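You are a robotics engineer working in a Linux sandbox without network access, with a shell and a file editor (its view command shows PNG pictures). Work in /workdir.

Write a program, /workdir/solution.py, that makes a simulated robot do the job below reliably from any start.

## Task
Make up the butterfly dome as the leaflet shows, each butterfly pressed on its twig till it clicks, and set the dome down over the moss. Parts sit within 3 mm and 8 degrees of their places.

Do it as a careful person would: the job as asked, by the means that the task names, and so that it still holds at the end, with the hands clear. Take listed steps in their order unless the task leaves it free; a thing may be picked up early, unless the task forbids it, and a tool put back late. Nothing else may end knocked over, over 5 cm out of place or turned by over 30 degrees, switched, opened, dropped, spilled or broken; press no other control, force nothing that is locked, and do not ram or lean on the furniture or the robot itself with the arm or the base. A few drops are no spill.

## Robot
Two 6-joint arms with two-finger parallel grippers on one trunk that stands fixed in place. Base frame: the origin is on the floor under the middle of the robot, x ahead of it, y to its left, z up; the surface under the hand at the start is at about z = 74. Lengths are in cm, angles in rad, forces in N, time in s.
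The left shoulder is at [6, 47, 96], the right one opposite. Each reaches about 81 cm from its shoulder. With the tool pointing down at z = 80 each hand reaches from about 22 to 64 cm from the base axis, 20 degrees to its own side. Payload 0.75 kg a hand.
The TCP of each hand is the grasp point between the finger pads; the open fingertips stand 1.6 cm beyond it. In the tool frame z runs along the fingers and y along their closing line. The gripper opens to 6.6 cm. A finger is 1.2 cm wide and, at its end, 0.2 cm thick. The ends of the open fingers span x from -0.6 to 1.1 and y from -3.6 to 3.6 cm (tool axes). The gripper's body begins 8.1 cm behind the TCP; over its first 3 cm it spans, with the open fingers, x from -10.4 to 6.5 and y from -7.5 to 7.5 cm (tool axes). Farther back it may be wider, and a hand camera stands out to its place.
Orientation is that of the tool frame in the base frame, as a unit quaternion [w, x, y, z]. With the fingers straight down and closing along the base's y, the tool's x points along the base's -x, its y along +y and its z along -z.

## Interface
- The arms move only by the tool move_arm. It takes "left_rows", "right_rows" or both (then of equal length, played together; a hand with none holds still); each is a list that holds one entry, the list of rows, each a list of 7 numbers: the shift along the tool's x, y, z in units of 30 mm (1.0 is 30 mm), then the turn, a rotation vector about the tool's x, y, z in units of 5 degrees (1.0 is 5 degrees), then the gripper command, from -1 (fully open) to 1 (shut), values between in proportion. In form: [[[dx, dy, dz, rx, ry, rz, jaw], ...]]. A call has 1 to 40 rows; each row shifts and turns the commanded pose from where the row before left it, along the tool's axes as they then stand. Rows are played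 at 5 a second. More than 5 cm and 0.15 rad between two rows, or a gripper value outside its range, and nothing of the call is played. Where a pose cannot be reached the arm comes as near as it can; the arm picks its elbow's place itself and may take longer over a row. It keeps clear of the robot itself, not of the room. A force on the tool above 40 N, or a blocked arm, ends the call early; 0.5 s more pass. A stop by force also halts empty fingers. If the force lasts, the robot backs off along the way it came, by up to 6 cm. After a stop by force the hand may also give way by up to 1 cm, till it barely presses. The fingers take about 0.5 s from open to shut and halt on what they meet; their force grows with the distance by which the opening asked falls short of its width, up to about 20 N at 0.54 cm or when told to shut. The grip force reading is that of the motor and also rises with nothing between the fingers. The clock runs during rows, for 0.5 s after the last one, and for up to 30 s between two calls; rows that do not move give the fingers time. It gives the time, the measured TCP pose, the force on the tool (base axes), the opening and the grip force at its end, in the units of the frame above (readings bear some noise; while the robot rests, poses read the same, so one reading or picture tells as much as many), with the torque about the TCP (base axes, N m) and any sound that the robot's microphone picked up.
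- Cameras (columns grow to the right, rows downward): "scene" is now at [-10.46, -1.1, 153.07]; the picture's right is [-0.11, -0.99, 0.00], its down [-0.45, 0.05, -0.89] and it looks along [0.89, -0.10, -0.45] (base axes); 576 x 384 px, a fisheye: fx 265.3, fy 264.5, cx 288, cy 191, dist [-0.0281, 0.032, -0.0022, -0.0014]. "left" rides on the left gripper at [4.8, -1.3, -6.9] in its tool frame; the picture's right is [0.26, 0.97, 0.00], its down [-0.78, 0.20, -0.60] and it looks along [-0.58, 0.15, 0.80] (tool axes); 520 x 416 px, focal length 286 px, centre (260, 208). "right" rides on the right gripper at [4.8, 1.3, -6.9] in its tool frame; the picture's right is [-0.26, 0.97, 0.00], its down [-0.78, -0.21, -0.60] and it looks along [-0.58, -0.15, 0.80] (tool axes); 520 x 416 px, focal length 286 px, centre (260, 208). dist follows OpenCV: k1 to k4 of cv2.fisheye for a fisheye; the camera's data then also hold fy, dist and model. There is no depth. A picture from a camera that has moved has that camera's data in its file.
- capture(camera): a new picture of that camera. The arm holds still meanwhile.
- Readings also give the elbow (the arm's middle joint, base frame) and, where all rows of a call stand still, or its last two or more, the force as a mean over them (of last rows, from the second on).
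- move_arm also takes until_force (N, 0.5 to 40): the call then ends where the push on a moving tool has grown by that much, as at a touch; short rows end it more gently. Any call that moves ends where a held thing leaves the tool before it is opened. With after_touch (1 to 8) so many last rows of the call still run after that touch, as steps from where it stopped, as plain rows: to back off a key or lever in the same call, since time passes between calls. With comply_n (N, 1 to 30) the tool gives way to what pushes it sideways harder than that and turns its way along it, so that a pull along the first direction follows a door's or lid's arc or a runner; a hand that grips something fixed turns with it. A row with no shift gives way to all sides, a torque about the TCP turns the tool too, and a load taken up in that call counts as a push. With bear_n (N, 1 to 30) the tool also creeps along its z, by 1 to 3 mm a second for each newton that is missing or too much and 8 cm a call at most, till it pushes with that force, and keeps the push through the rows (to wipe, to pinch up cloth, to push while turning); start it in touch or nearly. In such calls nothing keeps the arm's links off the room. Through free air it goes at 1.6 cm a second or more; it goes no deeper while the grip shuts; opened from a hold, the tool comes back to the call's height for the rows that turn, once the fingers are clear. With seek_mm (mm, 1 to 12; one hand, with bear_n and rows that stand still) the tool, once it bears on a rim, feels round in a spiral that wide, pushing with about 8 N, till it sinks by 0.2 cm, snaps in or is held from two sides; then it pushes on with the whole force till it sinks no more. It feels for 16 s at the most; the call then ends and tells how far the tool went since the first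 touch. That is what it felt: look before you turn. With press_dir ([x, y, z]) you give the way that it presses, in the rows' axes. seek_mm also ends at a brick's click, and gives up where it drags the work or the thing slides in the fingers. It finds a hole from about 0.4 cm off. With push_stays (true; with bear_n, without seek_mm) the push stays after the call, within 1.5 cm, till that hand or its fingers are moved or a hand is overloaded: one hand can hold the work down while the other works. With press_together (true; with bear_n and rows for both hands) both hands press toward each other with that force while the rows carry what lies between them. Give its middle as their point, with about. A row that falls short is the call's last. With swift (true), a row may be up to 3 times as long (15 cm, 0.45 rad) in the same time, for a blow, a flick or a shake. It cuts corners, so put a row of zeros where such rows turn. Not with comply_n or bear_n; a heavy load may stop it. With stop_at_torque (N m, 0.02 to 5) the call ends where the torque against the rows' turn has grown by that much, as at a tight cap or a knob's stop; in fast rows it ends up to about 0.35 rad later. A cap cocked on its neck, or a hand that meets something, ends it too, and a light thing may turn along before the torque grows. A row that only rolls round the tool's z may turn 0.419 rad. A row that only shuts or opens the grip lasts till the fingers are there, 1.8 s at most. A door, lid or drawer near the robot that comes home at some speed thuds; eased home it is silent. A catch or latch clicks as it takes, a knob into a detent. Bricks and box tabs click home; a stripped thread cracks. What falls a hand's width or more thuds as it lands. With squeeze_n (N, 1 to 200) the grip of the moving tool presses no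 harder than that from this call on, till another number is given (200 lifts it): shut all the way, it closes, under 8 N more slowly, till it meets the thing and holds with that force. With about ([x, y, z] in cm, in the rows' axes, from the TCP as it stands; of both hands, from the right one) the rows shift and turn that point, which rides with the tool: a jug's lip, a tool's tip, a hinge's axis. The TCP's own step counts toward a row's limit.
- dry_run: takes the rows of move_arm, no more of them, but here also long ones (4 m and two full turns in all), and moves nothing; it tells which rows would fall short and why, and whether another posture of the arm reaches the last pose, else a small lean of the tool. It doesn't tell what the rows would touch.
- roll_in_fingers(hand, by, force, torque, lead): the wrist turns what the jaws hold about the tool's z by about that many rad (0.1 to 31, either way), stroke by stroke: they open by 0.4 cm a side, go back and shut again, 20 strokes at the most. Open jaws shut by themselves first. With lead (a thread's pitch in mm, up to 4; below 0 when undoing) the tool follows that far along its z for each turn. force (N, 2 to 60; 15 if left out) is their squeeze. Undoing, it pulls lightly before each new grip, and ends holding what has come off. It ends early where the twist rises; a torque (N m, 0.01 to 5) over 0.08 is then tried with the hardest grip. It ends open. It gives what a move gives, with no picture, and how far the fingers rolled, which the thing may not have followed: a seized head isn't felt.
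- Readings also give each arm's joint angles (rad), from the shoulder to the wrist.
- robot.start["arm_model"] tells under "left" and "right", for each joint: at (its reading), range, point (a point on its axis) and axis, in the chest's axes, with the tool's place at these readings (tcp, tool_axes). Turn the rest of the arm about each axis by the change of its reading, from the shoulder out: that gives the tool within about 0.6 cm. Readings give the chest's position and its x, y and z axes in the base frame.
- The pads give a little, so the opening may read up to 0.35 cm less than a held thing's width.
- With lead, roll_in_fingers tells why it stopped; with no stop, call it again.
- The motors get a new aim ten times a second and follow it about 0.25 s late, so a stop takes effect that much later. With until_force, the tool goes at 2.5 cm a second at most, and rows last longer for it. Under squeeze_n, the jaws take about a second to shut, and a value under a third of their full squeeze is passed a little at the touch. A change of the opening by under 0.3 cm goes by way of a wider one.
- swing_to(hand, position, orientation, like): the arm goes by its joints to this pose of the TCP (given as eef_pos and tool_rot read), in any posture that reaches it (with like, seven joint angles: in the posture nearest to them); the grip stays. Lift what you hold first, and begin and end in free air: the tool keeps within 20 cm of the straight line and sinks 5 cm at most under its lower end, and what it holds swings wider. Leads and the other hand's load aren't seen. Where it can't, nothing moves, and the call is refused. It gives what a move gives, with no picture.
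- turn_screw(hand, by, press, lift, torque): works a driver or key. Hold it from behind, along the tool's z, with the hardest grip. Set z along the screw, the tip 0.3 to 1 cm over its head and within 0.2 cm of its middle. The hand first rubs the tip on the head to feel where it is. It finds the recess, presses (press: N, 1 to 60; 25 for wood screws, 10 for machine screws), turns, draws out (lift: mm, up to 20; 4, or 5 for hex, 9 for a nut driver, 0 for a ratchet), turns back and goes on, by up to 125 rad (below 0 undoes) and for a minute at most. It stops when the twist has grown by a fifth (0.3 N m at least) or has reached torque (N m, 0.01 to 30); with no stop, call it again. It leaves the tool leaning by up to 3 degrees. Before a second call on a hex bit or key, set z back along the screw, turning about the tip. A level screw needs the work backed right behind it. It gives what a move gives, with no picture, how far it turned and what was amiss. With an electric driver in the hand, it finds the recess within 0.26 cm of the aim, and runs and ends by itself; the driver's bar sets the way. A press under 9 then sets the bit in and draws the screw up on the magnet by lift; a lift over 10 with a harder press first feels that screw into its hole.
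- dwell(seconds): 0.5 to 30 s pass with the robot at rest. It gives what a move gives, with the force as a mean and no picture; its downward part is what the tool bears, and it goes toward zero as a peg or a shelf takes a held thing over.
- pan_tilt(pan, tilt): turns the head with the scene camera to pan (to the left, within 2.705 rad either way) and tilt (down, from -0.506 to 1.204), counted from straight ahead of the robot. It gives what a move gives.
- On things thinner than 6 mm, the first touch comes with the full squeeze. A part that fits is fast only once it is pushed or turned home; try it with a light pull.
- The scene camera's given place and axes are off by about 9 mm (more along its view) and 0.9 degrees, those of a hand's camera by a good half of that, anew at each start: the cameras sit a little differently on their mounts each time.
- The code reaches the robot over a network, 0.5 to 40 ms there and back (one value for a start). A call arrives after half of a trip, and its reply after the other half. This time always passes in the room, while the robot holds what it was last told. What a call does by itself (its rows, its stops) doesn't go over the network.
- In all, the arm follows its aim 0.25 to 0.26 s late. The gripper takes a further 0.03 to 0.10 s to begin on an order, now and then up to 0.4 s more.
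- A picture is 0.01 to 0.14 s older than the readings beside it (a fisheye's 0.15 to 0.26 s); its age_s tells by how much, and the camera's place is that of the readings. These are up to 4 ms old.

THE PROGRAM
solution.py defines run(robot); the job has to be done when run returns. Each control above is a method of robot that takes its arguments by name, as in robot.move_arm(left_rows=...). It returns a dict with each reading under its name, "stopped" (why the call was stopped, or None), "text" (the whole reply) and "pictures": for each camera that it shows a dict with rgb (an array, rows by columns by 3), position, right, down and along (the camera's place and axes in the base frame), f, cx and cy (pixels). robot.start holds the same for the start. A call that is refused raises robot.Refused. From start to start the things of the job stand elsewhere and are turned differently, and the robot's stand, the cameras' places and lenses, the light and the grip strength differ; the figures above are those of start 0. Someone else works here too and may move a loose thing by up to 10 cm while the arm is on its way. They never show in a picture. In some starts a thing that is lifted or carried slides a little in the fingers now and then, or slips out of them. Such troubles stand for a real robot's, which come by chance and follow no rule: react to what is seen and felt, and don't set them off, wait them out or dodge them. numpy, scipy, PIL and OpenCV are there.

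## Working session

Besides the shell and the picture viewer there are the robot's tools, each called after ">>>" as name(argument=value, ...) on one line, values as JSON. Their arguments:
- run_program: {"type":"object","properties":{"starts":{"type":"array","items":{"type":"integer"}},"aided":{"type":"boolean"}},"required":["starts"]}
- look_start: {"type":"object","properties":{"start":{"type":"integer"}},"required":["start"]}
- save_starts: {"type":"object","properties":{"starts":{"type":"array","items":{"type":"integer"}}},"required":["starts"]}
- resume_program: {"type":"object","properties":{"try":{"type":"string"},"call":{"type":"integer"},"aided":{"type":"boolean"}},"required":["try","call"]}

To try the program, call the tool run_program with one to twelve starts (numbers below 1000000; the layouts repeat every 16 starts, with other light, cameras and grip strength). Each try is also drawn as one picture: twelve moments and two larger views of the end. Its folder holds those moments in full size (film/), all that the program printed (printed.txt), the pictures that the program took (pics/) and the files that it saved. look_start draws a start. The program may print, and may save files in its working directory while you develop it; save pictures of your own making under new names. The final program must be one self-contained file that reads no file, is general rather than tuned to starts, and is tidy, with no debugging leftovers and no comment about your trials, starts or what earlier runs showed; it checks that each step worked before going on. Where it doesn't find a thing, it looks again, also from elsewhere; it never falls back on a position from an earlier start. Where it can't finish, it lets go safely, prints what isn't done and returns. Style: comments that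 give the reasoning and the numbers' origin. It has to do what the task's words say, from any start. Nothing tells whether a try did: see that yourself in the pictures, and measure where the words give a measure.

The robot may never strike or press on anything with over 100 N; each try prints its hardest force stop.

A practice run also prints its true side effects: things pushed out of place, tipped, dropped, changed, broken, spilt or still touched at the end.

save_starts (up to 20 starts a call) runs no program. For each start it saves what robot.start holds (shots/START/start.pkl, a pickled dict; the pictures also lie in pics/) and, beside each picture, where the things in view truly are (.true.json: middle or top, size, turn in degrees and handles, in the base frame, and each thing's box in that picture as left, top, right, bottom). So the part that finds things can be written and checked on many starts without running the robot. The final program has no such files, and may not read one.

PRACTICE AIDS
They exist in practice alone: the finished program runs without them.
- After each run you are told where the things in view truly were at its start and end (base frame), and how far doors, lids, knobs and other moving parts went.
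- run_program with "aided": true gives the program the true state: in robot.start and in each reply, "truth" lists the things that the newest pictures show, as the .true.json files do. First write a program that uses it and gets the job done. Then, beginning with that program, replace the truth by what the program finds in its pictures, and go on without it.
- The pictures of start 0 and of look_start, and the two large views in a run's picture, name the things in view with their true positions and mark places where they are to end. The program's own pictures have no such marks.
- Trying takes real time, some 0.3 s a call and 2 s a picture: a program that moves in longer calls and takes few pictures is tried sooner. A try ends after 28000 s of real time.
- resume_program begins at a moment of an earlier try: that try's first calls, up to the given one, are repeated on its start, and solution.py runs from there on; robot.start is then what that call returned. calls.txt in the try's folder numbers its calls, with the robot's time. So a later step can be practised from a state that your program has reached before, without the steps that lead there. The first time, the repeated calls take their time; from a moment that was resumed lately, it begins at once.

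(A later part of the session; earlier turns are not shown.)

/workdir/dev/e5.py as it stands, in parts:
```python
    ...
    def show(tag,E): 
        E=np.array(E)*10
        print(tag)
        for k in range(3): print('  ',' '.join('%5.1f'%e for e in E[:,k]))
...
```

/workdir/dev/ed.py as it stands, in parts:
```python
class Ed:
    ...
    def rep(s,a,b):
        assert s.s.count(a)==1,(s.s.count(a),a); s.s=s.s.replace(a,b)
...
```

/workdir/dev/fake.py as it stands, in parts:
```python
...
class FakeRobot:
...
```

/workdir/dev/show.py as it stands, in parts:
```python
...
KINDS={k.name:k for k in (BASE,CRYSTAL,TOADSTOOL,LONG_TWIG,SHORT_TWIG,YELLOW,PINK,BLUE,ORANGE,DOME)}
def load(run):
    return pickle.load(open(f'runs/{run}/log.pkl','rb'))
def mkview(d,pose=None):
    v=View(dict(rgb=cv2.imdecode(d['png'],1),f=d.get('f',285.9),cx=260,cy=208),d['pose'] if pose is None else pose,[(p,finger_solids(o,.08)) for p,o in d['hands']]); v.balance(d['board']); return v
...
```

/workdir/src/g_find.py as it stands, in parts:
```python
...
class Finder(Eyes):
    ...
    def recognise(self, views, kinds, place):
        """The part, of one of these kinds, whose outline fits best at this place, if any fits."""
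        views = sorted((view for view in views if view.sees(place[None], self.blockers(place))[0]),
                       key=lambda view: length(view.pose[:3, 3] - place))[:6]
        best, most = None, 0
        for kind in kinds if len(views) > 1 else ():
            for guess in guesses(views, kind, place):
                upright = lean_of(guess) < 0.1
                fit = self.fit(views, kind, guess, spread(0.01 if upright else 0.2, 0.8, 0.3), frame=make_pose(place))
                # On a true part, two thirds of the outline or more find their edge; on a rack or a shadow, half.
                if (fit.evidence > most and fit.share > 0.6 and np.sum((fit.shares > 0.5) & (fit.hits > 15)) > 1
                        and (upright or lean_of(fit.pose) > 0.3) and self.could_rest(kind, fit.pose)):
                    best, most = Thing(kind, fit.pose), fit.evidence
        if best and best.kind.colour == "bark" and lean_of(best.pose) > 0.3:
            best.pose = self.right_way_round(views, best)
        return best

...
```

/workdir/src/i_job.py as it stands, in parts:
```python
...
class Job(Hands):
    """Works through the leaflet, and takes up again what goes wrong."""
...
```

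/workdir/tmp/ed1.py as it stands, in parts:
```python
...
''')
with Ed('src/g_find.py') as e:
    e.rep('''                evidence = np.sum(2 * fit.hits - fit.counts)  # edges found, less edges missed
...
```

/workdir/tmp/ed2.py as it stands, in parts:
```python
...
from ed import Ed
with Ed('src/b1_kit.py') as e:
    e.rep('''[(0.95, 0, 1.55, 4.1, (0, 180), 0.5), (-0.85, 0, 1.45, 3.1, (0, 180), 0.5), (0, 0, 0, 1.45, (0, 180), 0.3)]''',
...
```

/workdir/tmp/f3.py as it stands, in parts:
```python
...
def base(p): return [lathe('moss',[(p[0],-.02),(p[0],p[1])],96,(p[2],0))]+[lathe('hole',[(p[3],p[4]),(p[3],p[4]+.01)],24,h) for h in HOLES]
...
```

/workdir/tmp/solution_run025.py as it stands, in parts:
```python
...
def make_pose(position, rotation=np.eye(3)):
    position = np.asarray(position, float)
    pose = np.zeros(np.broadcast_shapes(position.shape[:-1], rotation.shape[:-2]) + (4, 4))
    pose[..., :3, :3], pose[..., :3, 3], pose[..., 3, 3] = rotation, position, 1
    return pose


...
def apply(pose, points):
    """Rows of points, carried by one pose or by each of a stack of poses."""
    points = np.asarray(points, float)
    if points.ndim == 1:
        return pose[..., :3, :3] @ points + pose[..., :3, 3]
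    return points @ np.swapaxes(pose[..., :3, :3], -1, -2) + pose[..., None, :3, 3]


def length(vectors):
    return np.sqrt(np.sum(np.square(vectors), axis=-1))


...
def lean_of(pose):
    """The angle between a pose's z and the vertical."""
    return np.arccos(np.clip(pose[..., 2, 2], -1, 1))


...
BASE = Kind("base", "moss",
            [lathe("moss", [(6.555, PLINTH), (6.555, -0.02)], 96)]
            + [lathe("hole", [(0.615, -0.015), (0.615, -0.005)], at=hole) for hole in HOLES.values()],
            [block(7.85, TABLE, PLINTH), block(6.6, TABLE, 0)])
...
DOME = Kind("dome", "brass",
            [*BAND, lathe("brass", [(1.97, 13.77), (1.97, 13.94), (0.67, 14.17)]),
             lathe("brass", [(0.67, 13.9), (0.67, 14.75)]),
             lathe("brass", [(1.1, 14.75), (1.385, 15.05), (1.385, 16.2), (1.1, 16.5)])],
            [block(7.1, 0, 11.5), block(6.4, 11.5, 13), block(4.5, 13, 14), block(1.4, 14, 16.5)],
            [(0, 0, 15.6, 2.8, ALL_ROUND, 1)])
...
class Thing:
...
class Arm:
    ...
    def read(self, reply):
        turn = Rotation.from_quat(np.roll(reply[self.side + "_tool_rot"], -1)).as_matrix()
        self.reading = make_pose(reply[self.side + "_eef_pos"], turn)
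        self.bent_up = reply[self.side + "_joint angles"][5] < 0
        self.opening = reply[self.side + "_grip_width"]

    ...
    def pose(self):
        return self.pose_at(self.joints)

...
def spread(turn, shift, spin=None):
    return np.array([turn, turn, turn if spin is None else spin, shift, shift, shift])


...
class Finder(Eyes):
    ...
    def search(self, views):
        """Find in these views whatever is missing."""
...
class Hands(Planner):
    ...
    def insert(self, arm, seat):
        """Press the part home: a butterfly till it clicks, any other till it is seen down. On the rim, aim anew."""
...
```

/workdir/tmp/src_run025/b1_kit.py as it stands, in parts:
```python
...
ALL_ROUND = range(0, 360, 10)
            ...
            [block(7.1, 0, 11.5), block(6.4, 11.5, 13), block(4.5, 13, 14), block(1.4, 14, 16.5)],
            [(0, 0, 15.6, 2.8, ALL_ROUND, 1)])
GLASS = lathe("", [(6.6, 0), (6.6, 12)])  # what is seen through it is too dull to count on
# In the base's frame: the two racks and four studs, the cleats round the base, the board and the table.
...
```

```bash
cd /workdir && cat dev/debug.py dev/drops.py dev/search.py dev/search2.py dev/load.py dev/tr.sh dev/ed.py; ls dev; ls runs | tail -30
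```

```text
# ======== development only ========
import pickle, time, traceback, sys
np.set_printoptions(precision=2, suppress=True, linewidth=200)
_LOGF=open('trace.txt','w'); _VIEWS=[]; _FITS=[]; _STATE={'truth':[], 't':0}
def say(*a): print('%.0f'%_STATE['t'],*a,file=_LOGF,flush=True)
def _wrap(cls,name,after=None,before=None):
    f=getattr(cls,name,None)
    if f is None: return
    def g(self,*a,**k):
        if before: before(self,*a,**k)
        t=time.process_time(); r=f(self,*a,**k); _STATE['dt']=time.process_time()-t
        if after: after(self,r,*a,**k)
        return r
    setattr(cls,name,g)
def _pose(P): return f"{P[:3,3]} lean {np.degrees(lean_of(P)):.1f} yaw {np.degrees(yaw_of(P)):.0f}"
def _truth(kind,P):
    c=apply(P,(kind.corners.min(0)+kind.corners.max(0))/2); T=[t for t in _STATE['truth'] if kind.name in t['name'] and 'board' not in t['name'] and 'leaflet' not in t['name']]
    if not T: return ''
    t=min(T,key=lambda t:length(t['centre']-c)); return f"| truth err {c-t['centre']} tilt {t['tilt']} yaw {t['yaw']+90}"
def _snap(self,v,arm):
    v.n=len(_VIEWS); _VIEWS.append(dict(png=cv2.imencode('.png',v.rgb.astype(np.uint8))[1],side=arm.side,motors=arm.motors,opening=arm.opening,pose=v.pose,board=arm.board_rgb,hands=[(a.pose,a.opening) for a in (arm,self.other(arm))],truth=_STATE['truth'],t=_STATE['t']))
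    say('  snap',v.n,arm.side,'eye',v.pose[:3,3])
def _orient(self,r,v):
    if hasattr(v,'n'): _VIEWS[v.n].update(pose=v.pose,board=v.arm.board_rgb,hands=[(v.blockers[0][0],v.opening)])
def _fit(self,f,views,kind,guess,doubt,without=(),**k):
    if _STATE.get('quiet'): return
    _FITS.append(dict(views=[(v.n,v.pose) for v in views],kind=kind.name,guess=guess,pose=f.pose,doubt=doubt,opts=k,base=self.base.pose,others=[(t.kind.name,t.pose) for t in self.things if t not in without]))
    if kind is BASE and len(views)==1 and f.share>.6: return
    say('  fit',len(_FITS)-1,kind.name,f.shares,f.counts,_pose(f.pose),'moved',f.pose[:3,3]-guess[:3,3],_truth(kind,f.pose) if kind is not BASE else '')
def _glide(self,r,goal,step=.5):
    p=self.grip[:3,3] if self.load else PAD
    say('    glide',self.side[0],'to',apply(goal,p),'miss(r,t,z mm)',(about(2,-self.wish[0])@(apply(self.pose,p)-apply(goal,p))*10).round(1),'F',_STATE['reply'][self.side+'_force'],'w',self.opening,'call',_STATE.get('n'))
def _tool(T): return f"{T[:3,3]} tilt {np.degrees(np.arcsin(-T[2,0])):.0f} head {np.degrees(np.arctan2(-T[0,1],T[1,1])):.0f}"
_wrap(Eyes,'snap',_snap); _wrap(Eyes,'orient',_orient); _wrap(Eyes,'fit',_fit); _wrap(Arm,'glide',_glide)
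_wrap(Arm,'set_jaw',lambda s,r,o,**k:say('    jaw',round(o,2),'->',s.opening,_STATE['reply'][s.side+'_grasp_force'],'call',_STATE.get('n')))
_wrap(Space,'travel',lambda s,r,a,g:say('  travel',a.side,_tool(a.pose_at(g)),'miss',a.pose[:3,3]-a.pose_at(g)[:3,3],'q',g,'call',_STATE.get('n')))
_wrap(Eyes,'calibrate',lambda s,r,V:say('  cal',list(V[-1].sightings),np.degrees(V[-1].arm.errors[:9]),V[-1].arm.errors[9:],_pose(s.base.pose),'%.1fs'%_STATE['dt']))
_wrap(Planner,'plan',lambda s,r,t,seat,*a,**k:say('PLAN',seat.name,'from',t.mark,'%.2f'%r.merit,r.arm.side,_tool(t.pose@r.hold),r.seat.name[:8],'%.1fs'%_STATE['dt']))
_wrap(Arm,'nudge',lambda s,r,d:say('    nudge',d,'foot',apply(s.pose,s.grip[:3,3] if s.load else PAD),'F',_STATE['reply'][s.side+'_force'],'w',s.opening,'call',_STATE.get('n')))
_wrap(Hands,'check',lambda s,r,t,seat:say('CHECK',seat.name,r,_pose(inverse(s.goal(seat))@t.pose)))
for _n in ('lift',): setattr(Hands,_n,lambda s,a,f=getattr(Hands,_n):f(a))
for _n in ('grasp','lift','release','bring','set_down','post_watcher','insert','press'): _wrap(Hands,_n,before=lambda s,*a,_n=_n,**k:say(_n.upper(),'call',_STATE.get('n')))
_wrap(Hands,'watch',lambda s,r,a,seat,*x,**k:say('  WATCH offset',s.misfit(a.load,seat)[:3,3],'lean %.1f'%np.degrees(lean_of(a.load.pose))))
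def _finit(s,*a): say('FAILED',*a); Exception.__init__(s,*a)
Failed.__init__=_finit
_wrap(Finder,'search',lambda s,r,v:(_STATE.update(quiet=0,base=s.base.pose),say('SEARCH',[x.n for x in v],'missing',[k.name for k in s.missing()],'%.0fs'%_STATE['dt']),[say('   found',t.kind.name,_pose(t.pose)) for t in s.things if t not in _STATE['had']]),lambda s,v:_STATE.update(quiet=1,had=list(s.things)))
_wrap(Job,'forget',lambda s,r,t:say('FORGET',t.kind.name))
class _Robot:
    def __init__(s,r): s.r=r; _STATE['n']=0
    def __getattr__(s,n):
        f=getattr(s.r,n)
        if n in('start','Refused'): return f
        def g(**k):
            _STATE['n']+=1; r=f(**k)
            if n=='capture':
                _STATE['truth']=r.get('truth',[])
                if k['camera']=='scene': _STATE.setdefault('scene',[]).append(r['pictures']['scene'])
            else:
                _STATE['reply']=r; _STATE['t']=r['time']
                x=[l for l in r['text'].split('\n') if not l.startswith(('stops so','left_','right_','chest','head ','time','left joints','right joints'))]
                if x: say('  TEXT',str(x)[:400])
            return r
        return g
_run=run
def run(robot):
    try: _run(_Robot(robot))
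    except Exception: say(traceback.format_exc()); print(traceback.format_exc()[-600:])
    finally: pickle.dump((_VIEWS,_FITS,_STATE.get('scene'),_STATE.get('base')),open('log.pkl','wb')); say('cpu',time.process_time())

# ======== development only: let parts fall on purpose ========
_rng=None; _dropped=set()
_travel=Space.travel
def _travel_drop(self,arm,goal):
    global _rng
    if _rng is None: _rng=np.random.default_rng(int(abs(self.robot.start['left_force'][0]*1000+self.robot.start['right_eef_pos'][0]*7919)))
    t=arm.load
    if t and t.kind not in _dropped:
        _dropped.add(t.kind)
        if _rng.random()<DROP.get(t.kind.name.split()[-1],0):
            way,_=self.route(arm,goal); k=max(2,int(len(way)*_rng.uniform(0.02,SHARE)))
            arm.trim=np.zeros(6); arm.follow(way[:k],rest=1)
            say('DROP',t.kind.name,(arm.pose@arm.grip)[:3,3])
            arm.set_jaw(arm.width+.7); arm.set_jaw(0)
            if not arm.holds: arm.lose_track(); raise Failed('dropped on purpose')
    return _travel(self,arm,goal)
Space.travel=_travel_drop
_leaflet=leaflet
def leaflet(): 
    L=_leaflet(); return [L[i] for i in ONLY]
import sys; args=sys.argv[1:]; sys.argv=sys.argv[:1]
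exec(open('dev/show.py').read()); from fake import *
def setup(run,idx=range(16)):
    L=load(run); V,F=L[:2]; b=Hands(FakeRobot(0)); b.base=Thing(BASE,L[3] if len(L)>3 and L[3] is not None else F[0]['base'])
    return b,[mkview(V[i]) for i in idx],[t for i in idx for t in V[i]['truth']]
if __name__=='__main__':
  for run in args:
    b,views,T=setup(run); t0=time.time(); n=[0]; rec=b.recognise
    def r(*a): n[0]+=1; return rec(*a)
    b.recognise=r
    b.search(views); print(run,'missing',[k.name for k in b.missing()],n,'%.0fs'%(time.time()-t0))
    shift=b.base.pose[:3,3]-[t['centre'] for t in T if 'mossy' in t['name']][0]-[0,0,1.15]; out=[]
    for th in b.things:
        k=th.kind; c=apply(th.pose,(k.corners.min(0)+k.corners.max(0))/2)-shift
        t=min((t for t in T if k.name in t['name'] and 'board' not in t['name'] and 'leaflet' not in t['name']),key=lambda t:length(t['centre']-c))
        dy=wrap(np.degrees(yaw_of(th.pose))-t['yaw']-90,k.symmetry) if k.symmetry and t['tilt']<10 else 0
        out.append('%s %.0f %.0f/%d %.0f'%(k.name[:2],10*length(c-t['centre']),np.degrees(lean_of(th.pose)),t['tilt'],dy))
    print('  ',' | '.join(out),flush=True)
# offline search on any log: prints, per thing, the best upright and the best tumbled evidence
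import sys; runs=sys.argv[1:]; sys.argv=sys.argv[:1]
exec(open('dev/show.py').read()); from fake import *
for run in runs:
    L=load(run); V,F=L[:2]; b=Hands(FakeRobot(0)); b.base=Thing(BASE,F[0]['base'])
    views=[mkview(V[i]) for i in range(16)]; f0=b.fit; rec=b.recognise; ev={}; out=[]; t0=time.time()
    def f(views,kind,guess,*a,**k):
        r=f0(views,kind,guess,*a,**k); key=lean_of(guess)<.1
        if b.could_rest(kind,r.pose) and (key or lean_of(r.pose)>.3): ev[key]=max(ev.get(key,(-999,0)),(r.evidence,r.share))
        return r
    def r(*a):
        ev.clear(); t=rec(*a)
        if t: out.append('%s %.0f %s/%s'%(t.kind.name[:2],np.degrees(lean_of(t.pose)),*('%d(%.2f)'%ev[k] if k in ev else '-' for k in (True,False))))
        return t
    b.fit,b.recognise=f,r; b.search(views)
    print(run,'missing',[k.name for k in b.missing()],'%.0fs'%(time.time()-t0),' | '.join(out),flush=True)
import sys,glob,time; sys.path.insert(0,'dev')
from mont import *
for f in sorted(glob.glob(__import__('os').environ.get('SRC','src')+'/*.py')): exec(open(f).read())
import os; DOUBT=float(os.environ.get('DOUBT',.15))
np.set_printoptions(precision=2, suppress=True, linewidth=220)
def draw(view,solids,pose,blockers=(),pad=14,box=None,size=380):
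    pts,n,c=outline(view,solids,pose,blockers); uv=view.project(apply(pose,pts)); g,cl=find_edges(view,uv,n,c,2) if len(pts) else ([],[])
    allp=view.project(apply(pose,np.concatenate([s.corners for s in solids]))) if box is None else np.array(box)
    allp=np.clip(allp,0,view.size)
    mid=(allp.min(0)+allp.max(0))/2; z=size/(np.ptp(allp,axis=0).max()+2*pad)
    A=np.array([[-z,0,size/2+z*mid[0]],[0,-z,size/2+z*mid[1]]])
    im=cv2.warpAffine((255*(view.rgb/255)**.75).astype(np.uint8),A,(size,size),flags=cv2.INTER_CUBIC)
    for p,gg,k in zip(uv,g,cl):
        q=A@[*p,1]; cv2.circle(im,(int(round(q[0])),int(round(q[1]))),1,(0,255,255) if k>.3 and abs(gg)<1.3 else (255,0,255),-1)
    return im
#!/bin/bash
# tr.sh RUN from to
awk -v a=${2:-0} -v b=${3:-99999} '$1>=a && $1<=b' runs/$1/trace.txt | grep -v -E " snap [0-9]" | sed -e 's/miss(r,t,z mm)/m/; s/  */ /g; s/F \[[^]]*\]//' | cut -c1-${4:-165}
class Ed:
    def __init__(s,p): s.p=p; s.s=open(p).read()
    def __enter__(s): return s
    def __exit__(s,t,*a):
        if t is None: open(s.p,'w').write(s.s)
    def rep(s,a,b):
        assert s.s.count(a)==1,(s.s.count(a),a); s.s=s.s.replace(a,b)
    def cut(s,a,b,new):
        i=s.s.index(a); j=s.s.index(b,i) if b else len(s.s); s.s=s.s[:i]+new+s.s[j:]
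ba0.py
ba1.py
cover.py
debug.py
drops.py
e1.py
e10.py
e11.py
e12.py
e13.py
e2.py
e3.py
e4.py
e5.py
e6.py
e7.py
e8.py
e9.py
ed.py
fake.py
final.py
lib0.py
lib1.py
load.py
mont.py
plans.py
presses.py
profile_.py
recal.py
rehunt.py
rew1.py
rewatch.py
rings0.py
search.py
search2.py
shape2.py
shapefit.py
show.py
slides.py
tr.sh
024_start78
024_start79
025_start10410
025_start1603
025_start2407
025_start3211
025_start4013
025_start4815
025_start5608
025_start6412
025_start7206
025_start8009
025_start8800
025_start9605
026_start80
026_start81
026_start82
026_start83
026_start86
026_start88
026_start91
026_start92
027_start80
027_start81
027_start82
027_start83
027_start86
027_start88
027_start91
027_start92
```

```bash
cd /workdir && cat dev/rehunt.py dev/show.py dev/fake.py; for r in runs/027_*; do echo == $r; grep -E "DROP|FAILED|SEARCH|found dome|PLAN|CHECK|FORGET" $r/trace.txt | cut -c1-170 | head -14; done
```

```text
# replay the later searches of aided runs: what is found against the truth
import sys; args=sys.argv[1:]; sys.argv=sys.argv[:1]; RUNS=args
exec(open('dev/show.py').read()); from fake import *
import re
def hunts(run):
    V,F=load(run)[:2]; L=open(f'runs/{run}/trace.txt').read().split('\n'); fi=None; lost=[]; done=set()
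    for j,l in enumerate(L):
        m=re.match(r'\d+\s+fit (\d+) ',l)
        if m: fi=int(m[1])
        m=re.match(r'(\d+) SEARCH \[([^\]]*)\]',l)
        if m and fi is not None:
            idx=[int(x) for x in m[2].split(',') if x.strip()]
            if not(L[j+1].split()[1:2]==['found'] or len(idx) in(5,6)): continue
            f=F[fi]; b=Job(FakeRobot(0)); b.base=Thing(BASE,f['base']); b.things=[Thing(KINDS[n],p) for n,p in f['others']]
            if f['kind']!='dome': continue
            b.things.append(Thing(DOME,f['pose'])); T=[t for i in idx for t in V[i]['truth']]
            tb=[t['centre'] for v in V[:idx[-1]] for t in v['truth'] if 'mossy' in t['name']][-1]; shift=b.base.pose[:3,3]-tb-[0,0,1.1]
            T=list({(t['name'],*np.round(t['centre'])):t for t in T if any(k.name in t['name'] for k in b.missing()) and 'board' not in t['name'] and 'leaf' not in t['name'] and all(length(centre(x)-shift-t['centre'])>1.2 for x in b.things)}.values())
            key=str([(t['name'],t['centre']) for t in T])
            if key in done and len(idx)<=3 and j%3: continue
            done.add(key); yield m[1],b,[mkview(V[i]) for i in idx],T,shift
def centre(t): return apply(t.pose,(t.kind.corners.min(0)+t.kind.corners.max(0))/2)
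if __name__=='__main__':
  for run in RUNS:
    for t0,b,views,T,shift in hunts(run):
        had=list(b.things); fits=[]; f0=b.fit
        def ff(v,k,*a,**o): r=f0(v,k,*a,**o); fits.append((k,r)) if len(v)>1 else 0; return r
        b.fit=ff; b.search(views); out=[]
        def ev(th):
            r=max((r for k,r in fits if k is th.kind and length(apply(r.pose,k.mark)-th.mark)<1.6),key=lambda r:r.evidence); return ' ev %d %s at %s'%(r.evidence,r.shares.round(1),apply(inverse(b.base.pose),th.mark).round(1))
        for th in b.things[len(had):]:
            t=min(T,key=lambda t:length(centre(th)-shift-t['centre']),default=None)
            if not t: out.append('FALSE '+th.kind.name); continue
            T.remove(t); out.append('%s%s %.0fmm %.0f/%d yaw %.0f/%.0f z%.1f'%(th.kind.name[:5],'' if th.kind.name in t['name'] else ' WRONG',10*length(centre(th)-shift-t['centre']),np.degrees(lean_of(th.pose)),t['tilt'],np.degrees(np.arctan2(-th.pose[1,1],-th.pose[0,1])),t['yaw'],t['centre'][2])+ev(th))
        print(run[-2:],t0,len(views),' | '.join(out),*['MISSED %s %s %d'%(t['name'][:5],np.array(t['centre'])+shift-b.base.pose[:3,3],t['tilt']) for t in T],flush=True)
exec(open('dev/load.py').read())
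import pickle
KINDS={k.name:k for k in (BASE,CRYSTAL,TOADSTOOL,LONG_TWIG,SHORT_TWIG,YELLOW,PINK,BLUE,ORANGE,DOME)}
def load(run):
    return pickle.load(open(f'runs/{run}/log.pkl','rb'))
def mkview(d,pose=None):
    v=View(dict(rgb=cv2.imdecode(d['png'],1),f=d.get('f',285.9),cx=260,cy=208),d['pose'] if pose is None else pose,[(p,finger_solids(o,.08)) for p,o in d['hands']]); v.balance(d['board']); return v
if __name__=='__main__' and len(sys.argv)>2:
    V,F,S=load(sys.argv[1])[:3]; ims=[]
    for a in sys.argv[2:]:
        if a[0]=='v': ims.append(cv2.resize(cv2.imdecode(V[int(a[1:])]['png'],1)[::-1,::-1],(380,380))); continue
        f=F[int(a)]
        for n,p in f['views']:
            im=draw(mkview(V[n],p),KINDS[f['kind']].solids,f['pose'],[(q,KINDS[k].solids) for k,q in f['others']]+([(f['base'],BASE.solids[:1])] if f['kind']!='base' else []))
            cv2.putText(im,f'{a} v{n}',(4,16),0,.5,(255,255,0),1); ims.append(im)
    while len(ims)%4: ims.append(ims[0]*0)
    cv2.imwrite('tmp/show.png',np.vstack([np.hstack(ims[i:i+4]) for i in range(0,len(ims),4)])[...,::-1])
import pickle
class FakeRobot:
    class Refused(Exception): pass
    def __init__(s,n=0): s.start=pickle.load(open(f'shots/{n}/start.pkl','rb'))
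== runs/027_start80
110 SEARCH [0, 1, 2, 3, 4, 5, 6, 7, 8, 9, 10, 11, 12, 13, 14, 15] missing [] 34s
110    found dome [ 56.94 -16.98  74.91] lean 0.2 yaw 3
180 PLAN dome over the moss from [ 57.18 -17.02  90.04] 0.93 right [ 57.01 -17.17  91.25] tilt 44 head 43 dome ove 0.1s
211 DROP dome [ 56.09 -13.47  79.04]
216 FAILED dropped on purpose
224 FORGET dome
262 SEARCH [25, 26, 27] missing [] 0s
262    found dome [ 56.09 -13.64  74.97] lean 0.1 yaw -3
262 PLAN dome over the moss from [ 56.11 -13.66  90.1 ] 0.93 right [ 55.95 -13.84  91.32] tilt 44 head 47 dome ove 0.1s
290 DROP dome [54.24 -5.99 83.83]
295 FAILED dropped on purpose
302 FORGET dome
343 SEARCH [32, 33, 34] missing [] 0s
343    found dome [55.66 -7.04 75.85] lean 0.3 yaw 0
== runs/027_start81
113 SEARCH [0, 1, 2, 3, 4, 5, 6, 7, 8, 9, 10, 11, 12, 13, 14, 15] missing [] 30s
113    found dome [ 61.24 -21.32  74.98] lean 0.1 yaw 2
183 PLAN dome over the moss from [ 61.3  -21.24  90.11] 0.98 right [ 61.13 -21.3   91.34] tilt 40 head 22 dome ove 0.1s
213 DROP dome [ 59.54 -12.63  82.13]
217 FAILED dropped on purpose
224 FORGET dome
264 SEARCH [25, 26, 27] missing ['dome'] 1s
286 SEARCH [25, 26, 27, 28, 29, 30] missing [] 1s
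286    found dome [ 60.7  -14.11  75.94] lean 0.4 yaw 4
286 PLAN dome over the moss from [ 60.71 -14.22  91.07] 0.97 right [ 60.56 -14.33  92.3 ] tilt 40 head 34 dome ove 0.1s
315 DROP dome [ 58.79 -11.41  79.36]
318 FAILED dropped on purpose
325 FORGET dome
365 SEARCH [35, 36, 37] missing ['dome'] 1s
== runs/027_start82
111 SEARCH [0, 1, 2, 3, 4, 5, 6, 7, 8, 9, 10, 11, 12, 13, 14, 15] missing [] 29s
111    found dome [ 57.61 -22.14  75.08] lean 0.1 yaw 4
178 PLAN dome over the moss from [ 57.66 -21.92  90.23] 1.01 right [ 57.55 -21.96  91.46] tilt 35 head 24 dome ove 0.1s
207 DROP dome [ 56.86 -19.53  79.11]
211 FAILED dropped on purpose
218 FORGET dome
256 SEARCH [25, 26, 27] missing [] 0s
256    found dome [ 57.05 -19.41  75.12] lean 0.0 yaw 0
256 PLAN dome over the moss from [ 57.05 -19.41  90.25] 1.01 right [ 56.95 -19.47  91.49] tilt 35 head 30 dome ove 0.1s
283 FAILED the right arm was stopped: stopped in row 10 (right hand): the held thing left the tool; the commanded pose is now the measured one
290 FORGET dome
328 SEARCH [32, 33, 34] missing [] 0s
328    found dome [ 56.31 -16.47  75.17] lean 0.1 yaw 1
328 PLAN dome over the moss from [ 56.28 -16.45  90.3 ] 1.00 right [ 56.17 -16.51  91.54] tilt 35 head 31 dome ove 0.1s
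== runs/027_start83
107 SEARCH [0, 1, 2, 3, 4, 5, 6, 7, 8, 9, 10, 11, 12, 13, 14, 15] missing [] 31s
107    found dome [ 56.92 -26.42  74.99] lean 0.2 yaw 5
176 PLAN dome over the moss from [ 57.01 -26.39  90.13] 1.03 right [ 56.97 -26.41  91.37] tilt 30 head 26 dome ove 0.1s
204 DROP dome [ 56.35 -24.98  78.38]
208 FAILED dropped on purpose
215 FORGET dome
253 SEARCH [25, 26, 27] missing [] 0s
253    found dome [ 56.62 -24.91  74.93] lean 0.1 yaw 5
253 PLAN dome over the moss from [ 56.61 -24.92  90.06] 1.01 right [ 56.56 -24.93  91.31] tilt 30 head 5 dome ove 0.1s
260 FAILED the dome isn't where it was
266 FORGET dome
304 SEARCH [31, 32, 33] missing [] 0s
304    found dome [ 57.32 -32.74  74.85] lean 0.1 yaw 1
304 PLAN dome over the moss from [ 57.3  -32.73  89.98] 1.03 right [ 57.26 -32.74  91.23] tilt 30 head 11 dome ove 0.1s
== runs/027_start86
112 SEARCH [0, 1, 2, 3, 4, 5, 6, 7, 8, 9, 10, 11, 12, 13, 14, 15] missing [] 36s
112    found dome [ 51.87 -16.91  75.02] lean 0.2 yaw -2
183 PLAN dome over the moss from [ 51.92 -16.91  90.16] 1.00 right [ 51.83 -16.97  91.39] tilt 35 head 38 dome ove 0.1s
211 DROP dome [ 51.27 -12.74  79.72]
214 FAILED dropped on purpose
222 FORGET dome
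262 SEARCH [25, 26, 27] missing [] 0s
262    found dome [ 51.57 -12.71  74.87] lean 0.1 yaw 2
262 PLAN dome over the moss from [ 51.57 -12.73  90.01] 1.00 right [ 51.47 -12.79  91.25] tilt 35 head 32 dome ove 0.1s
286 DROP dome [49.56 -5.88 82.13]
290 FAILED dropped on purpose
298 FORGET dome
337 SEARCH [32, 33, 34] missing [] 1s
337    found dome [50.35 -7.91 76.12] lean 0.3 yaw -8
== runs/027_start88
114 SEARCH [0, 1, 2, 3, 4, 5, 6, 7, 8, 9, 10, 11, 12, 13, 14, 15] missing [] 33s
114    found dome [ 46.09 -21.    75.06] lean 0.1 yaw 2
185 PLAN dome over the moss from [ 46.05 -20.93  90.19] 1.03 right [ 46.01 -20.95  91.43] tilt 30 head 32 dome ove 0.2s
214 DROP dome [43.66 -9.99 83.3 ]
218 FAILED dropped on purpose
225 FORGET dome
266 SEARCH [25, 26, 27] missing [] 0s
266    found dome [ 44.37 -11.74  75.67] lean 0.2 yaw -6
266 PLAN dome over the moss from [ 44.37 -11.8   90.8 ] 1.03 right [ 44.33 -11.84  92.05] tilt 30 head 44 dome ove 0.2s
274 FAILED the dome isn't where it was
280 FORGET dome
320 SEARCH [31, 32, 33] missing [] 1s
320    found dome [ 43.54 -12.37  77.61] lean 0.0 yaw 2
320 PLAN dome over the moss from [ 43.54 -12.37  92.75] 1.03 right [ 43.51 -12.4   93.99] tilt 30 head 42 dome ove 0.2s
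== runs/027_start91
109 SEARCH [0, 1, 2, 3, 4, 5, 6, 7, 8, 9, 10, 11, 12, 13, 14, 15] missing [] 32s
109    found dome [ 56.47 -31.47  74.95] lean 0.2 yaw 5
178 PLAN dome over the moss from [ 56.59 -31.35  90.09] 1.03 right [ 56.54 -31.37  91.34] tilt 30 head 15 dome ove 0.1s
207 DROP dome [ 54.87 -23.5   81.78]
210 FAILED dropped on purpose
218 FORGET dome
256 SEARCH [25, 26, 27] missing [] 0s
256    found dome [ 55.95 -25.03  75.56] lean 0.3 yaw -3
256 PLAN dome over the moss from [ 55.93 -25.12  90.69] 1.03 right [ 55.89 -25.15  91.94] tilt 30 head 27 dome ove 0.1s
281 DROP dome [ 52.97 -19.8   81.27]
284 FAILED dropped on purpose
291 FORGET dome
329 SEARCH [32, 33, 34] missing [] 1s
329    found dome [ 52.82 -21.42  76.83] lean 0.0 yaw -3
== runs/027_start92
113 SEARCH [0, 1, 2, 3, 4, 5, 6, 7, 8, 9, 10, 11, 12, 13, 14, 15] missing [] 28s
113    found dome [ 59.48 -26.26  74.88] lean 0.1 yaw 3
179 PLAN dome over the moss from [ 59.62 -26.28  90.01] 1.00 right [ 59.52 -26.33  91.25] tilt 35 head 23 dome ove 0.1s
207 DROP dome [ 58.76 -25.01  78.05]
212 FAILED dropped on purpose
219 FORGET dome
258 SEARCH [25, 26, 27] missing [] 0s
258    found dome [ 59.1  -24.92  74.84] lean 0.0 yaw 2
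258 PLAN dome over the moss from [ 59.1  -24.93  89.97] 0.98 right [ 59.01 -25.01  91.21] tilt 35 head 42 dome ove 0.1s
284 DROP dome [ 58.07 -21.33  79.03]
289 FAILED dropped on purpose
297 FORGET dome
336 SEARCH [32, 33, 34] missing [] 0s
336    found dome [ 58.23 -21.2   74.97] lean 0.1 yaw -2
```

```bash
cd /workdir && export OMP_NUM_THREADS=1 && time python dev/rehunt.py 027_start80 027_start81 027_start82 027_start83 027_start86 027_start88 027_start91 027_start92 2>&1 | cut -c1-150 > tmp/rehunt_before.txt; wc -l tmp/rehunt_before.txt; cat tmp/rehunt_before.txt | head -80
```

```text
0 tmp/rehunt_before.txt
real	0m0.858s
user	0m0.572s
sys	0m0.170s
```

```bash
cd /workdir && export OMP_NUM_THREADS=1 && cat > dev/redome.py <<'EOF'
# replay the dome searches of aided runs: what is found against the truth
import sys; RUNS=sys.argv[1:]; sys.argv=sys.argv[:1]
exec(open('dev/show.py').read()); from fake import *
import re
def centre(t): return apply(t.pose,(t.kind.corners.min(0)+t.kind.corners.max(0))/2)
for name in RUNS:
    V,F=load(name)[:2]; L=open(f'runs/{name}/trace.txt').read().split('\n'); fi=None
    for j,l in enumerate(L):
        m=re.match(r'\d+\s+fit (\d+) dome',l)
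        if m: fi=int(m[1])
        m=re.match(r'(\d+) SEARCH \[([^\]]*)\]',l)
        if not(m and fi is not None): continue
        idx=[int(x) for x in m[2].split(',') if x.strip()]
        if len(idx)>6: continue
        f=F[fi]; b=Job(FakeRobot(0)); b.base=Thing(BASE,f['base']); b.things=[Thing(KINDS[n],p) for n,p in f['others'] if n!='dome']
        tb=[t['centre'] for v in V[:idx[-1]] for t in v['truth'] if 'mossy' in t['name']][-1]; shift=b.base.pose[:3,3]-tb-[0,0,1.1]
        T=[t for i in idx for t in V[i]['truth'] if 'dome' in t['name'] and 'leaf' not in t['name'] and 'board' not in t['name']]
        fits=[]; f0=b.fit
        def ff(v,k,*a,**o): r=f0(v,k,*a,**o); fits.append(r); return r
        b.fit=ff; t0=time.time(); b.search([mkview(V[i]) for i in idx]); D=[t for t in b.things if t.kind is DOME]
        best=max(fits,key=lambda r:r.evidence,default=None)
        print(name[-2:],m[1],idx,'true tilt',T[-1]['tilt'] if T else None,'|',('found %.1f err %.0fmm'%(np.degrees(lean_of(D[0].pose)),10*length(centre(D[0])-shift-T[-1]['centre'])) if D else 'MISSED'),
              (best.shares,'%.2f'%best.share) if best else None,'%.1fs'%(time.time()-t0),flush=True)
EOF
time python dev/redome.py 027_start80 027_start81 027_start82 027_start83 027_start86 027_start88 027_start91 027_start92 > tmp/redome_before.txt 2>&1; cat tmp/redome_before.txt | cut -c1-150
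```

```text
80 262 [25, 26, 27] true tilt 0 | found 0.1 err 2mm (array([0.78, 0.88, 0.79]), '0.82') 0.3s
80 343 [32, 33, 34] true tilt 12 | found 0.3 err 15mm (array([0.63, 0.59, 0.68]), '0.64') 0.3s
80 419 [39, 40, 41] true tilt 14 | MISSED (array([0.47, 0.67, 0.48]), '0.54') 1.1s
80 444 [39, 40, 41, 42, 43, 44] true tilt 14 | found 0.4 err 17mm (array([0.49, 0.63, 0.65, 0.47, 0.77, 0.79]), '0.63') 0.6s
80 521 [49, 50, 51] true tilt 15 | found 0.2 err 16mm (array([0.67, 0.76, 0.56]), '0.66') 0.3s
80 578 [55, 56, 57] true tilt 15 | found 0.2 err 16mm (array([0.66, 0.59, 0.64]), '0.63') 0.3s
80 659 [62, 63, 64] true tilt 15 | MISSED (array([0.55, 0.5 , 0.56]), '0.54') 0.8s
80 684 [62, 63, 64, 65, 66, 67] true tilt 15 | MISSED (array([0.55, 0.51, 0.55, 0.5 , 0.69, 0.57]), '0.56') 1.6s
80 908 [90, 91, 92] true tilt 15 | MISSED (array([0.61, 0.44, 0.58]), '0.54') 0.8s
80 934 [90, 91, 92, 93, 94, 95] true tilt 15 | MISSED (array([0.42, 0.62, 0.4 , 0.51, 0.57, 0.68]), '0.53') 1.8s
80 1162 [120, 121, 122] true tilt 15 | MISSED (array([0.54, 0.45, 0.54]), '0.51') 0.8s
80 1187 [120, 121, 122, 123, 124, 125] true tilt 15 | MISSED (array([0.53, 0.66, 0.56, 0.66, 0.46, 0.54]), '0.57') 2.0s
80 1441 [151, 152, 153] true tilt 15 | MISSED (array([0.52, 0.73, 0.35]), '0.53') 0.8s
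80 1464 [151, 152, 153, 154, 155, 156] true tilt 15 | MISSED (array([0.52, 0.68, 0.37, 0.57, 0.44, 0.74]), '0.55') 2.7s
81 264 [25, 26, 27] true tilt 10 | MISSED (array([0.62, 0.49, 0.68]), '0.60') 1.1s
81 286 [25, 26, 27, 28, 29, 30] true tilt 10 | found 0.4 err 12mm (array([0.56, 0.59, 0.68, 0.74, 0.61, 0.68]), '0.64') 0.6s
81 365 [35, 36, 37] true tilt 11 | MISSED (array([0.68, 0.56, 0.53]), '0.59') 1.0s
81 387 [35, 36, 37, 38, 39, 40] true tilt 11 | found 0.4 err 12mm (array([0.66, 0.58, 0.54, 0.81, 0.85, 0.83]), '0.71') 0.6s
81 471 [45, 46, 47] true tilt 11 | found 0.2 err 13mm (array([0.7 , 0.52, 0.61]), '0.61') 0.4s
81 544 [52, 53, 54] true tilt 12 | found 0.1 err 15mm (array([0.64, 0.52, 0.6 ]), '0.59') 0.8s
81 618 [59, 60, 61] true tilt 12 | found 0.1 err 16mm (array([0.68, 0.72, 0.69]), '0.69') 0.7s
81 694 [66, 67, 68] true tilt 14 | found 0.1 err 19mm (array([0.86, 0.96, 0.41]), '0.68') 1.1s
81 786 [74, 75, 76] true tilt 11 | found 0.1 err 15mm (array([0.69, 0.95, 0.66]), '0.74') 0.8s
81 880 [82, 83, 84] true tilt 7 | found 0.4 err 8mm (array([0.72, 0.66, 0.67]), '0.68') 0.3s
81 950 [89, 90, 91] true tilt 10 | found 0.0 err 14mm (array([0.55, 0.63, 0.59]), '0.59') 0.8s
82 256 [25, 26, 27] true tilt 0 | found 0.0 err 2mm (array([0.81, 0.82, 0.74]), '0.79') 0.3s
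82 328 [32, 33, 34] true tilt 0 | found 0.2 err 1mm (array([0.79, 0.75, 0.82]), '0.79') 0.3s
82 402 [39, 40, 41] true tilt 7 | found 0.4 err 6mm (array([0.72, 0.71, 0.82]), '0.75') 0.3s
82 475 [46, 47, 48] true tilt 12 | found 0.3 err 11mm (array([0.58, 0.62, 0.7 ]), '0.63') 0.3s
82 545 [53, 54, 55] true tilt 11 | found 0.3 err 11mm (array([0.6 , 0.56, 0.66]), '0.61') 0.3s
82 622 [60, 61, 62] true tilt 12 | found 0.3 err 13mm (array([0.68, 0.56, 0.56]), '0.60') 0.3s
82 696 [67, 68, 69] true tilt 12 | found 0.3 err 12mm (array([0.74, 0.66, 0.58]), '0.66') 0.3s
82 771 [74, 75, 76] true tilt 13 | MISSED (array([0.7 , 0.54, 0.53]), '0.59') 1.0s
82 796 [74, 75, 76, 77, 78, 79] true tilt 13 | found 0.5 err 14mm (array([0.56, 0.67, 0.66, 0.43, 0.87, 0.88]), '0.68') 0.6s
82 876 [84, 85, 86] true tilt 14 | found 0.3 err 14mm (array([0.58, 0.6 , 0.69]), '0.63') 0.8s
83 253 [25, 26, 27] true tilt 0 | found 0.1 err 1mm (array([0.8 , 0.76, 0.74]), '0.77') 0.3s
83 304 [31, 32, 33] true tilt 0 | found 0.1 err 3mm (array([0.86, 0.8 , 0.88]), '0.85') 0.3s
83 378 [38, 39, 40] true tilt 0 | found 0.1 err 4mm (array([0.82, 0.77, 0.75]), '0.78') 0.3s
83 458 [45, 46, 47] true tilt 12 | found 0.3 err 14mm (array([0.67, 0.63, 0.71]), '0.67') 0.3s
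83 511 [51, 52, 53] true tilt 12 | found 0.3 err 14mm (array([0.68, 0.6 , 0.65]), '0.64') 0.3s
83 595 [58, 59, 60] true tilt 15 | found 0.3 err 16mm (array([0.59, 0.79, 0.66]), '0.68') 0.3s
83 687 [66, 67, 68] true tilt 10 | found 0.3 err 14mm (array([0.66, 0.73, 0.57]), '0.65') 0.3s
83 764 [73, 74, 75] true tilt 14 | found 0.3 err 14mm (array([0.71, 0.64, 0.58]), '0.65') 0.3s
83 816 [79, 80, 81] true tilt 14 | found 0.0 err 19mm (array([0.94, 0.94, 0.14]), '0.65') 0.8s
86 262 [25, 26, 27] true tilt 0 | found 0.1 err 3mm (array([0.78, 0.81, 0.75]), '0.78') 0.3s
86 337 [32, 33, 34] true tilt 11 | found 0.3 err 14mm (array([0.57, 0.56, 0.72]), '0.62') 0.6s
86 413 [39, 40, 41] true tilt 13 | MISSED (array([0.52, 0.55, 0.64]), '0.57') 1.1s
86 438 [39, 40, 41, 42, 43, 44] true tilt 13 | found 0.4 err 16mm (array([0.51, 0.53, 0.65, 0.67, 0.81, 0.86]), '0.67') 0.6s
86 519 [49, 50, 51] true tilt 14 | found 0.1 err 20mm (array([0.52, 0.56, 0.63]), '0.57') 1.0s
86 545 [49, 50, 51, 52, 53, 54] true tilt 14 | found 0.4 err 17mm (array([0.48, 0.44, 0.61, 0.69, 0.83, 0.82]), '0.64') 0.6s
86 623 [59, 60, 61] true tilt 15 | MISSED (array([0.37, 0.59, 0.54]), '0.50') 1.3s
86 648 [59, 60, 61, 62, 63, 64] true tilt 15 | found 0.3 err 18mm (array([0.72, 0.36, 0.59, 0.49, 0.68, 0.81]), '0.61') 0.6s
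86 706 [68, 69, 70] true tilt 15 | found 0.1 err 20mm (array([0.86, 0.45, 1.  ]), '0.64') 0.8s
86 770 [74, 75, 76] true tilt 15 | found 0.1 err 20mm (array([1.  , 0.43, 0.95]), '0.66') 0.5s
86 859 [81, 82, 83] true tilt 4 | found 0.4 err 9mm (array([0.78, 0.75, 0.92]), '0.82') 0.3s
86 934 [88, 89, 90] true tilt 0 | found 0.1 err 5mm (array([0.72, 0.92, 0.72]), '0.78') 0.3s
88 266 [25, 26, 27] true tilt 11 | found 0.2 err 13mm (array([0.67, 0.6 , 0.7 ]), '0.65') 0.3s
88 320 [31, 32, 33] true tilt 11 | found 0.0 err 18mm (array([0.63, 0.59, 0.53]), '0.58') 1.0s
88 374 [37, 38, 39] true tilt 11 | found 0.2 err 12mm (array([0.52, 0.79, 0.55]), '0.62') 0.3s
88 449 [44, 45, 46] true tilt 13 | found 0.1 err 15mm (array([0.47, 0.75, 0.7 ]), '0.64') 0.3s
88 503 [50, 51, 52] true tilt 13 | MISSED (array([0.58, 0.66, 0.51]), '0.58') 0.7s
88 529 [50, 51, 52, 53, 54, 55] true tilt 13 | found 0.4 err 14mm (array([0.55, 0.71, 0.54, 0.53, 0.88, 0.79]), '0.67') 0.6s
88 606 [60, 61, 62] true tilt 13 | found 0.1 err 15mm (array([0.52, 0.67, 0.66]), '0.62') 0.3s
88 689 [67, 68, 69] true tilt 14 | found 0.1 err 17mm (array([0.51, 0.62, 0.71]), '0.62') 0.3s
88 749 [73, 74, 75] true tilt 14 | found 0.1 err 19mm (array([0.72, 0.95, 0.71]), '0.76') 0.5s
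88 802 [79, 80, 81] true tilt 14 | found 0.1 err 17mm (array([0.68, 0.48, 0.63]), '0.60') 0.9s
91 256 [25, 26, 27] true tilt 10 | found 0.3 err 13mm (array([0.66, 0.49, 0.75]), '0.63') 0.3s
91 329 [32, 33, 34] true tilt 13 | found 0.0 err 15mm (array([0.89, 1.  , 0.63]), '0.84') 0.5s
91 404 [39, 40, 41] true tilt 15 | found 0.2 err 17mm (array([0.51, 0.7 , 0.86]), '0.69') 0.3s
91 485 [46, 47, 48] true tilt 15 | found 0.2 err 18mm (array([0.73, 0.47, 0.61]), '0.60') 0.3s
91 566 [53, 54, 55] true tilt 3 | found 0.2 err 10mm (array([0.7 , 0.7 , 0.75]), '0.72') 0.3s
91 640 [60, 61, 62] true tilt 0 | found 0.1 err 7mm (array([0.69, 0.62, 0.68]), '0.67') 0.2s
92 258 [25, 26, 27] true tilt 0 | found 0.0 err 3mm (array([0.77, 0.73, 0.69]), '0.73') 0.3s
92 336 [32, 33, 34] true tilt 0 | found 0.1 err 2mm (array([0.77, 0.75, 0.73]), '0.75') 0.3s
92 411 [39, 40, 41] true tilt 10 | found 0.3 err 12mm (array([0.56, 0.59, 0.74]), '0.62') 0.3s
92 487 [46, 47, 48] true tilt 13 | found 0.0 err 16mm (array([0.9 , 0.17, 1.  ]), '0.67') 0.8s
92 538 [52, 53, 54] true tilt 13 | MISSED (array([0.4 , 0.47, 0.63]), '0.50') 1.0s
92 563 [52, 53, 54, 55, 56, 57] true tilt 13 | found 0.4 err 13mm (array([0.85, 0.83, 0.39, 0.63, 0.49, 0.72]), '0.65') 0.6s
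92 622 [61, 62, 63] true tilt 13 | MISSED (array([0.45, 0.67, 0.49]), '0.54') 1.1s
92 646 [61, 62, 63, 64, 65, 66] true tilt 13 | found 0.4 err 14mm (array([0.42, 0.87, 0.54, 0.69, 0.85, 0.71]), '0.68') 0.6s
92 749 [72, 73, 74] true tilt 7 | found 0.4 err 8mm (array([0.73, 0.42, 0.65]), '0.60') 0.3s
92 824 [79, 80, 81] true tilt 12 | MISSED (array([0.53, 0.53, 0.69]), '0.59') 0.6s
92 849 [79, 80, 81, 82, 83, 84] true tilt 12 | found 0.5 err 13mm (array([0.5 , 0.53, 0.67, 0.8 , 0.84, 0.83]), '0.69') 0.6s
92 908 [88, 89, 90] true tilt 12 | MISSED (array([0.49, 0.53, 0.63]), '0.55') 1.1s
92 933 [88, 89, 90, 91, 92, 93] true tilt 12 | found 0.5 err 13mm (array([0.54, 0.85, 0.65, 0.82, 0.88, 0.53]), '0.71') 0.6s
real	0m53.940s
user	0m53.725s
sys	0m0.495s
```

```bash
cd /workdir && export OMP_NUM_THREADS=1 && python - <<'EOF'
import sys; sys.path.insert(0,'dev')
from ed import Ed
with Ed('src/b1_kit.py') as e:
    e.rep("""            [(0, 0, 15.6, 2.8, ALL_ROUND, 1)])
""","""            [(0, 0, 15.6, 2.8, ALL_ROUND, 1)], tumbled=[(12, 0)])  # so it leans with its rim propped on the base
""")
with Ed('src/g_find.py') as e:
    e.rep("""                upright = lean_of(guess) < 0.1
                fit = self.fit(views, kind, guess, spread(0.01 if upright else 0.2, 0.8, 0.3), frame=make_pose(place))
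""","""                lean = lean_of(guess)
                fit = self.fit(views, kind, guess, spread(0.2 if lean > 0.1 else 0.01, 0.8, 0.3), frame=make_pose(place))
""")
    e.rep("and (upright or lean_of(fit.pose) > 0.3) and","and lean_of(fit.pose) >= min(lean / 4, 0.3) and")
EOF
time python dev/redome.py 027_start80 027_start81 027_start82 027_start83 027_start86 027_start88 027_start91 027_start92 > tmp/redome_after.txt 2>&1; sed -e 's/array//; s/true tilt//; s/\[[0-9, ]*\]//' tmp/redome_after.txt | awk '{print $1,$2,$3,$5,$6,$8,$(NF-1),$NF}' | paste - - - | column -t | cut -c1-200
```

```text
real	1m38.807s
user	1m38.512s
sys	0m0.529s
bash: column: command not found
```

```bash
cd /workdir && sed -e 's/array//; s/true tilt//; s/\[[0-9, ]*\]//' tmp/redome_after.txt | awk '{print $1,$3,$6,$8,$(NF-1)}' | tr -d "')" | paste -d'|' - - - - - - 
```

```text
80 0 0.1 2mm 0.82|80 12 12.4 4mm 0.84|80 14 13.7 3mm 0.75|80 14 13.9 1mm 0.79|80 15 13.3 7mm 0.77|80 15 13.2 7mm 0.74
80 15 14.6 12mm 0.63|80 15 14.1 4mm 0.74|80 15 14.2 7mm 0.67|80 15 15.1 3mm 0.69|80 15 13.6 8mm 0.62|80 15 15.0 4mm 0.72
80 15 15.3 4mm 0.69|80 15 14.6 4mm 0.74|81 10 10.5 3mm 0.82|81 10 10.0 3mm 0.82|81 11 10.9 3mm 0.82|81 11 11.0 1mm 0.84
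81 11 11.6 3mm 0.81|81 12 11.9 4mm 0.77|81 12 12.6 4mm 0.81|81 14 14.0 2mm 0.71|81 11 11.6 4mm 0.83|81 7 7.1 4mm 0.76
81 10 10.7 5mm 0.78|82 0 0.0 2mm 0.80|82 0 0.2 1mm 0.79|82 7 6.6 2mm 0.83|82 12 11.4 4mm 0.85|82 11 10.7 3mm 0.84
82 12 11.8 4mm 0.87|82 12 11.7 3mm 0.86|82 13 12.4 3mm 0.79|82 13 12.7 1mm 0.83|82 14 14.1 5mm 0.82|83 0 0.1 1mm 0.79
83 0 0.1 3mm 0.85|83 0 0.1 4mm 0.78|83 12 12.9 6mm 0.84|83 12 12.5 5mm 0.86|83 15 14.2 6mm 0.78|83 10 11.1 9mm 0.81
83 14 13.2 6mm 0.83|83 14 13.2 7mm 0.75|86 0 0.1 3mm 0.78|86 11 12.1 5mm 0.83|86 13 12.6 4mm 0.79|86 13 13.3 2mm 0.84
86 14 14.3 4mm 0.76|86 14 14.3 2mm 0.81|86 15 14.5 5mm 0.74|86 15 14.8 2mm 0.82|86 15 14.6 5mm 0.76|86 15 14.6 5mm 0.77
86 4 4.4 5mm 0.88|86 0 0.1 5mm 0.78|88 11 12.3 7mm 0.81|88 11 12.7 6mm 0.74|88 11 12.4 9mm 0.77|88 13 14.4 8mm 0.81
88 13 14.3 8mm 0.74|88 13 14.1 2mm 0.78|88 13 14.3 9mm 0.80|88 14 13.8 6mm 0.78|88 14 13.5 9mm 0.76|88 14 14.5 9mm 0.78
91 10 10.4 8mm 0.79|91 13 12.2 7mm 0.77|91 15 14.7 6mm 0.83|91 15 14.4 7mm 0.81|91 3 0.2 10mm 0.72|91 0 0.1 7mm 0.71
92 0 0.0 3mm 0.73|92 0 0.1 2mm 0.76|92 10 10.2 4mm 0.79|92 13 13.1 3mm 0.71|92 13 13.1 6mm 0.71|92 13 12.8 3mm 0.77
92 13 13.1 6mm 0.72|92 13 12.9 3mm 0.80|92 7 7.5 6mm 0.67|92 12 11.9 5mm 0.78|92 12 12.2 2mm 0.80|92 12 12.8 5mm 0.79
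92 12 11.8 3mm 0.81|||||
```

```bash
cd /workdir && (cat src/*.py dev/debug.py dev/drops.py; echo "DROP={'dome':1}; SHARE=0.62; ONLY=[11]") | sed -e 's/_rng.uniform(0.02,SHARE)/_rng.uniform(0.4,0.8)/' > solution.py && python -c "import ast;ast.parse(open('solution.py').read())"
```

```text
(no output)
```

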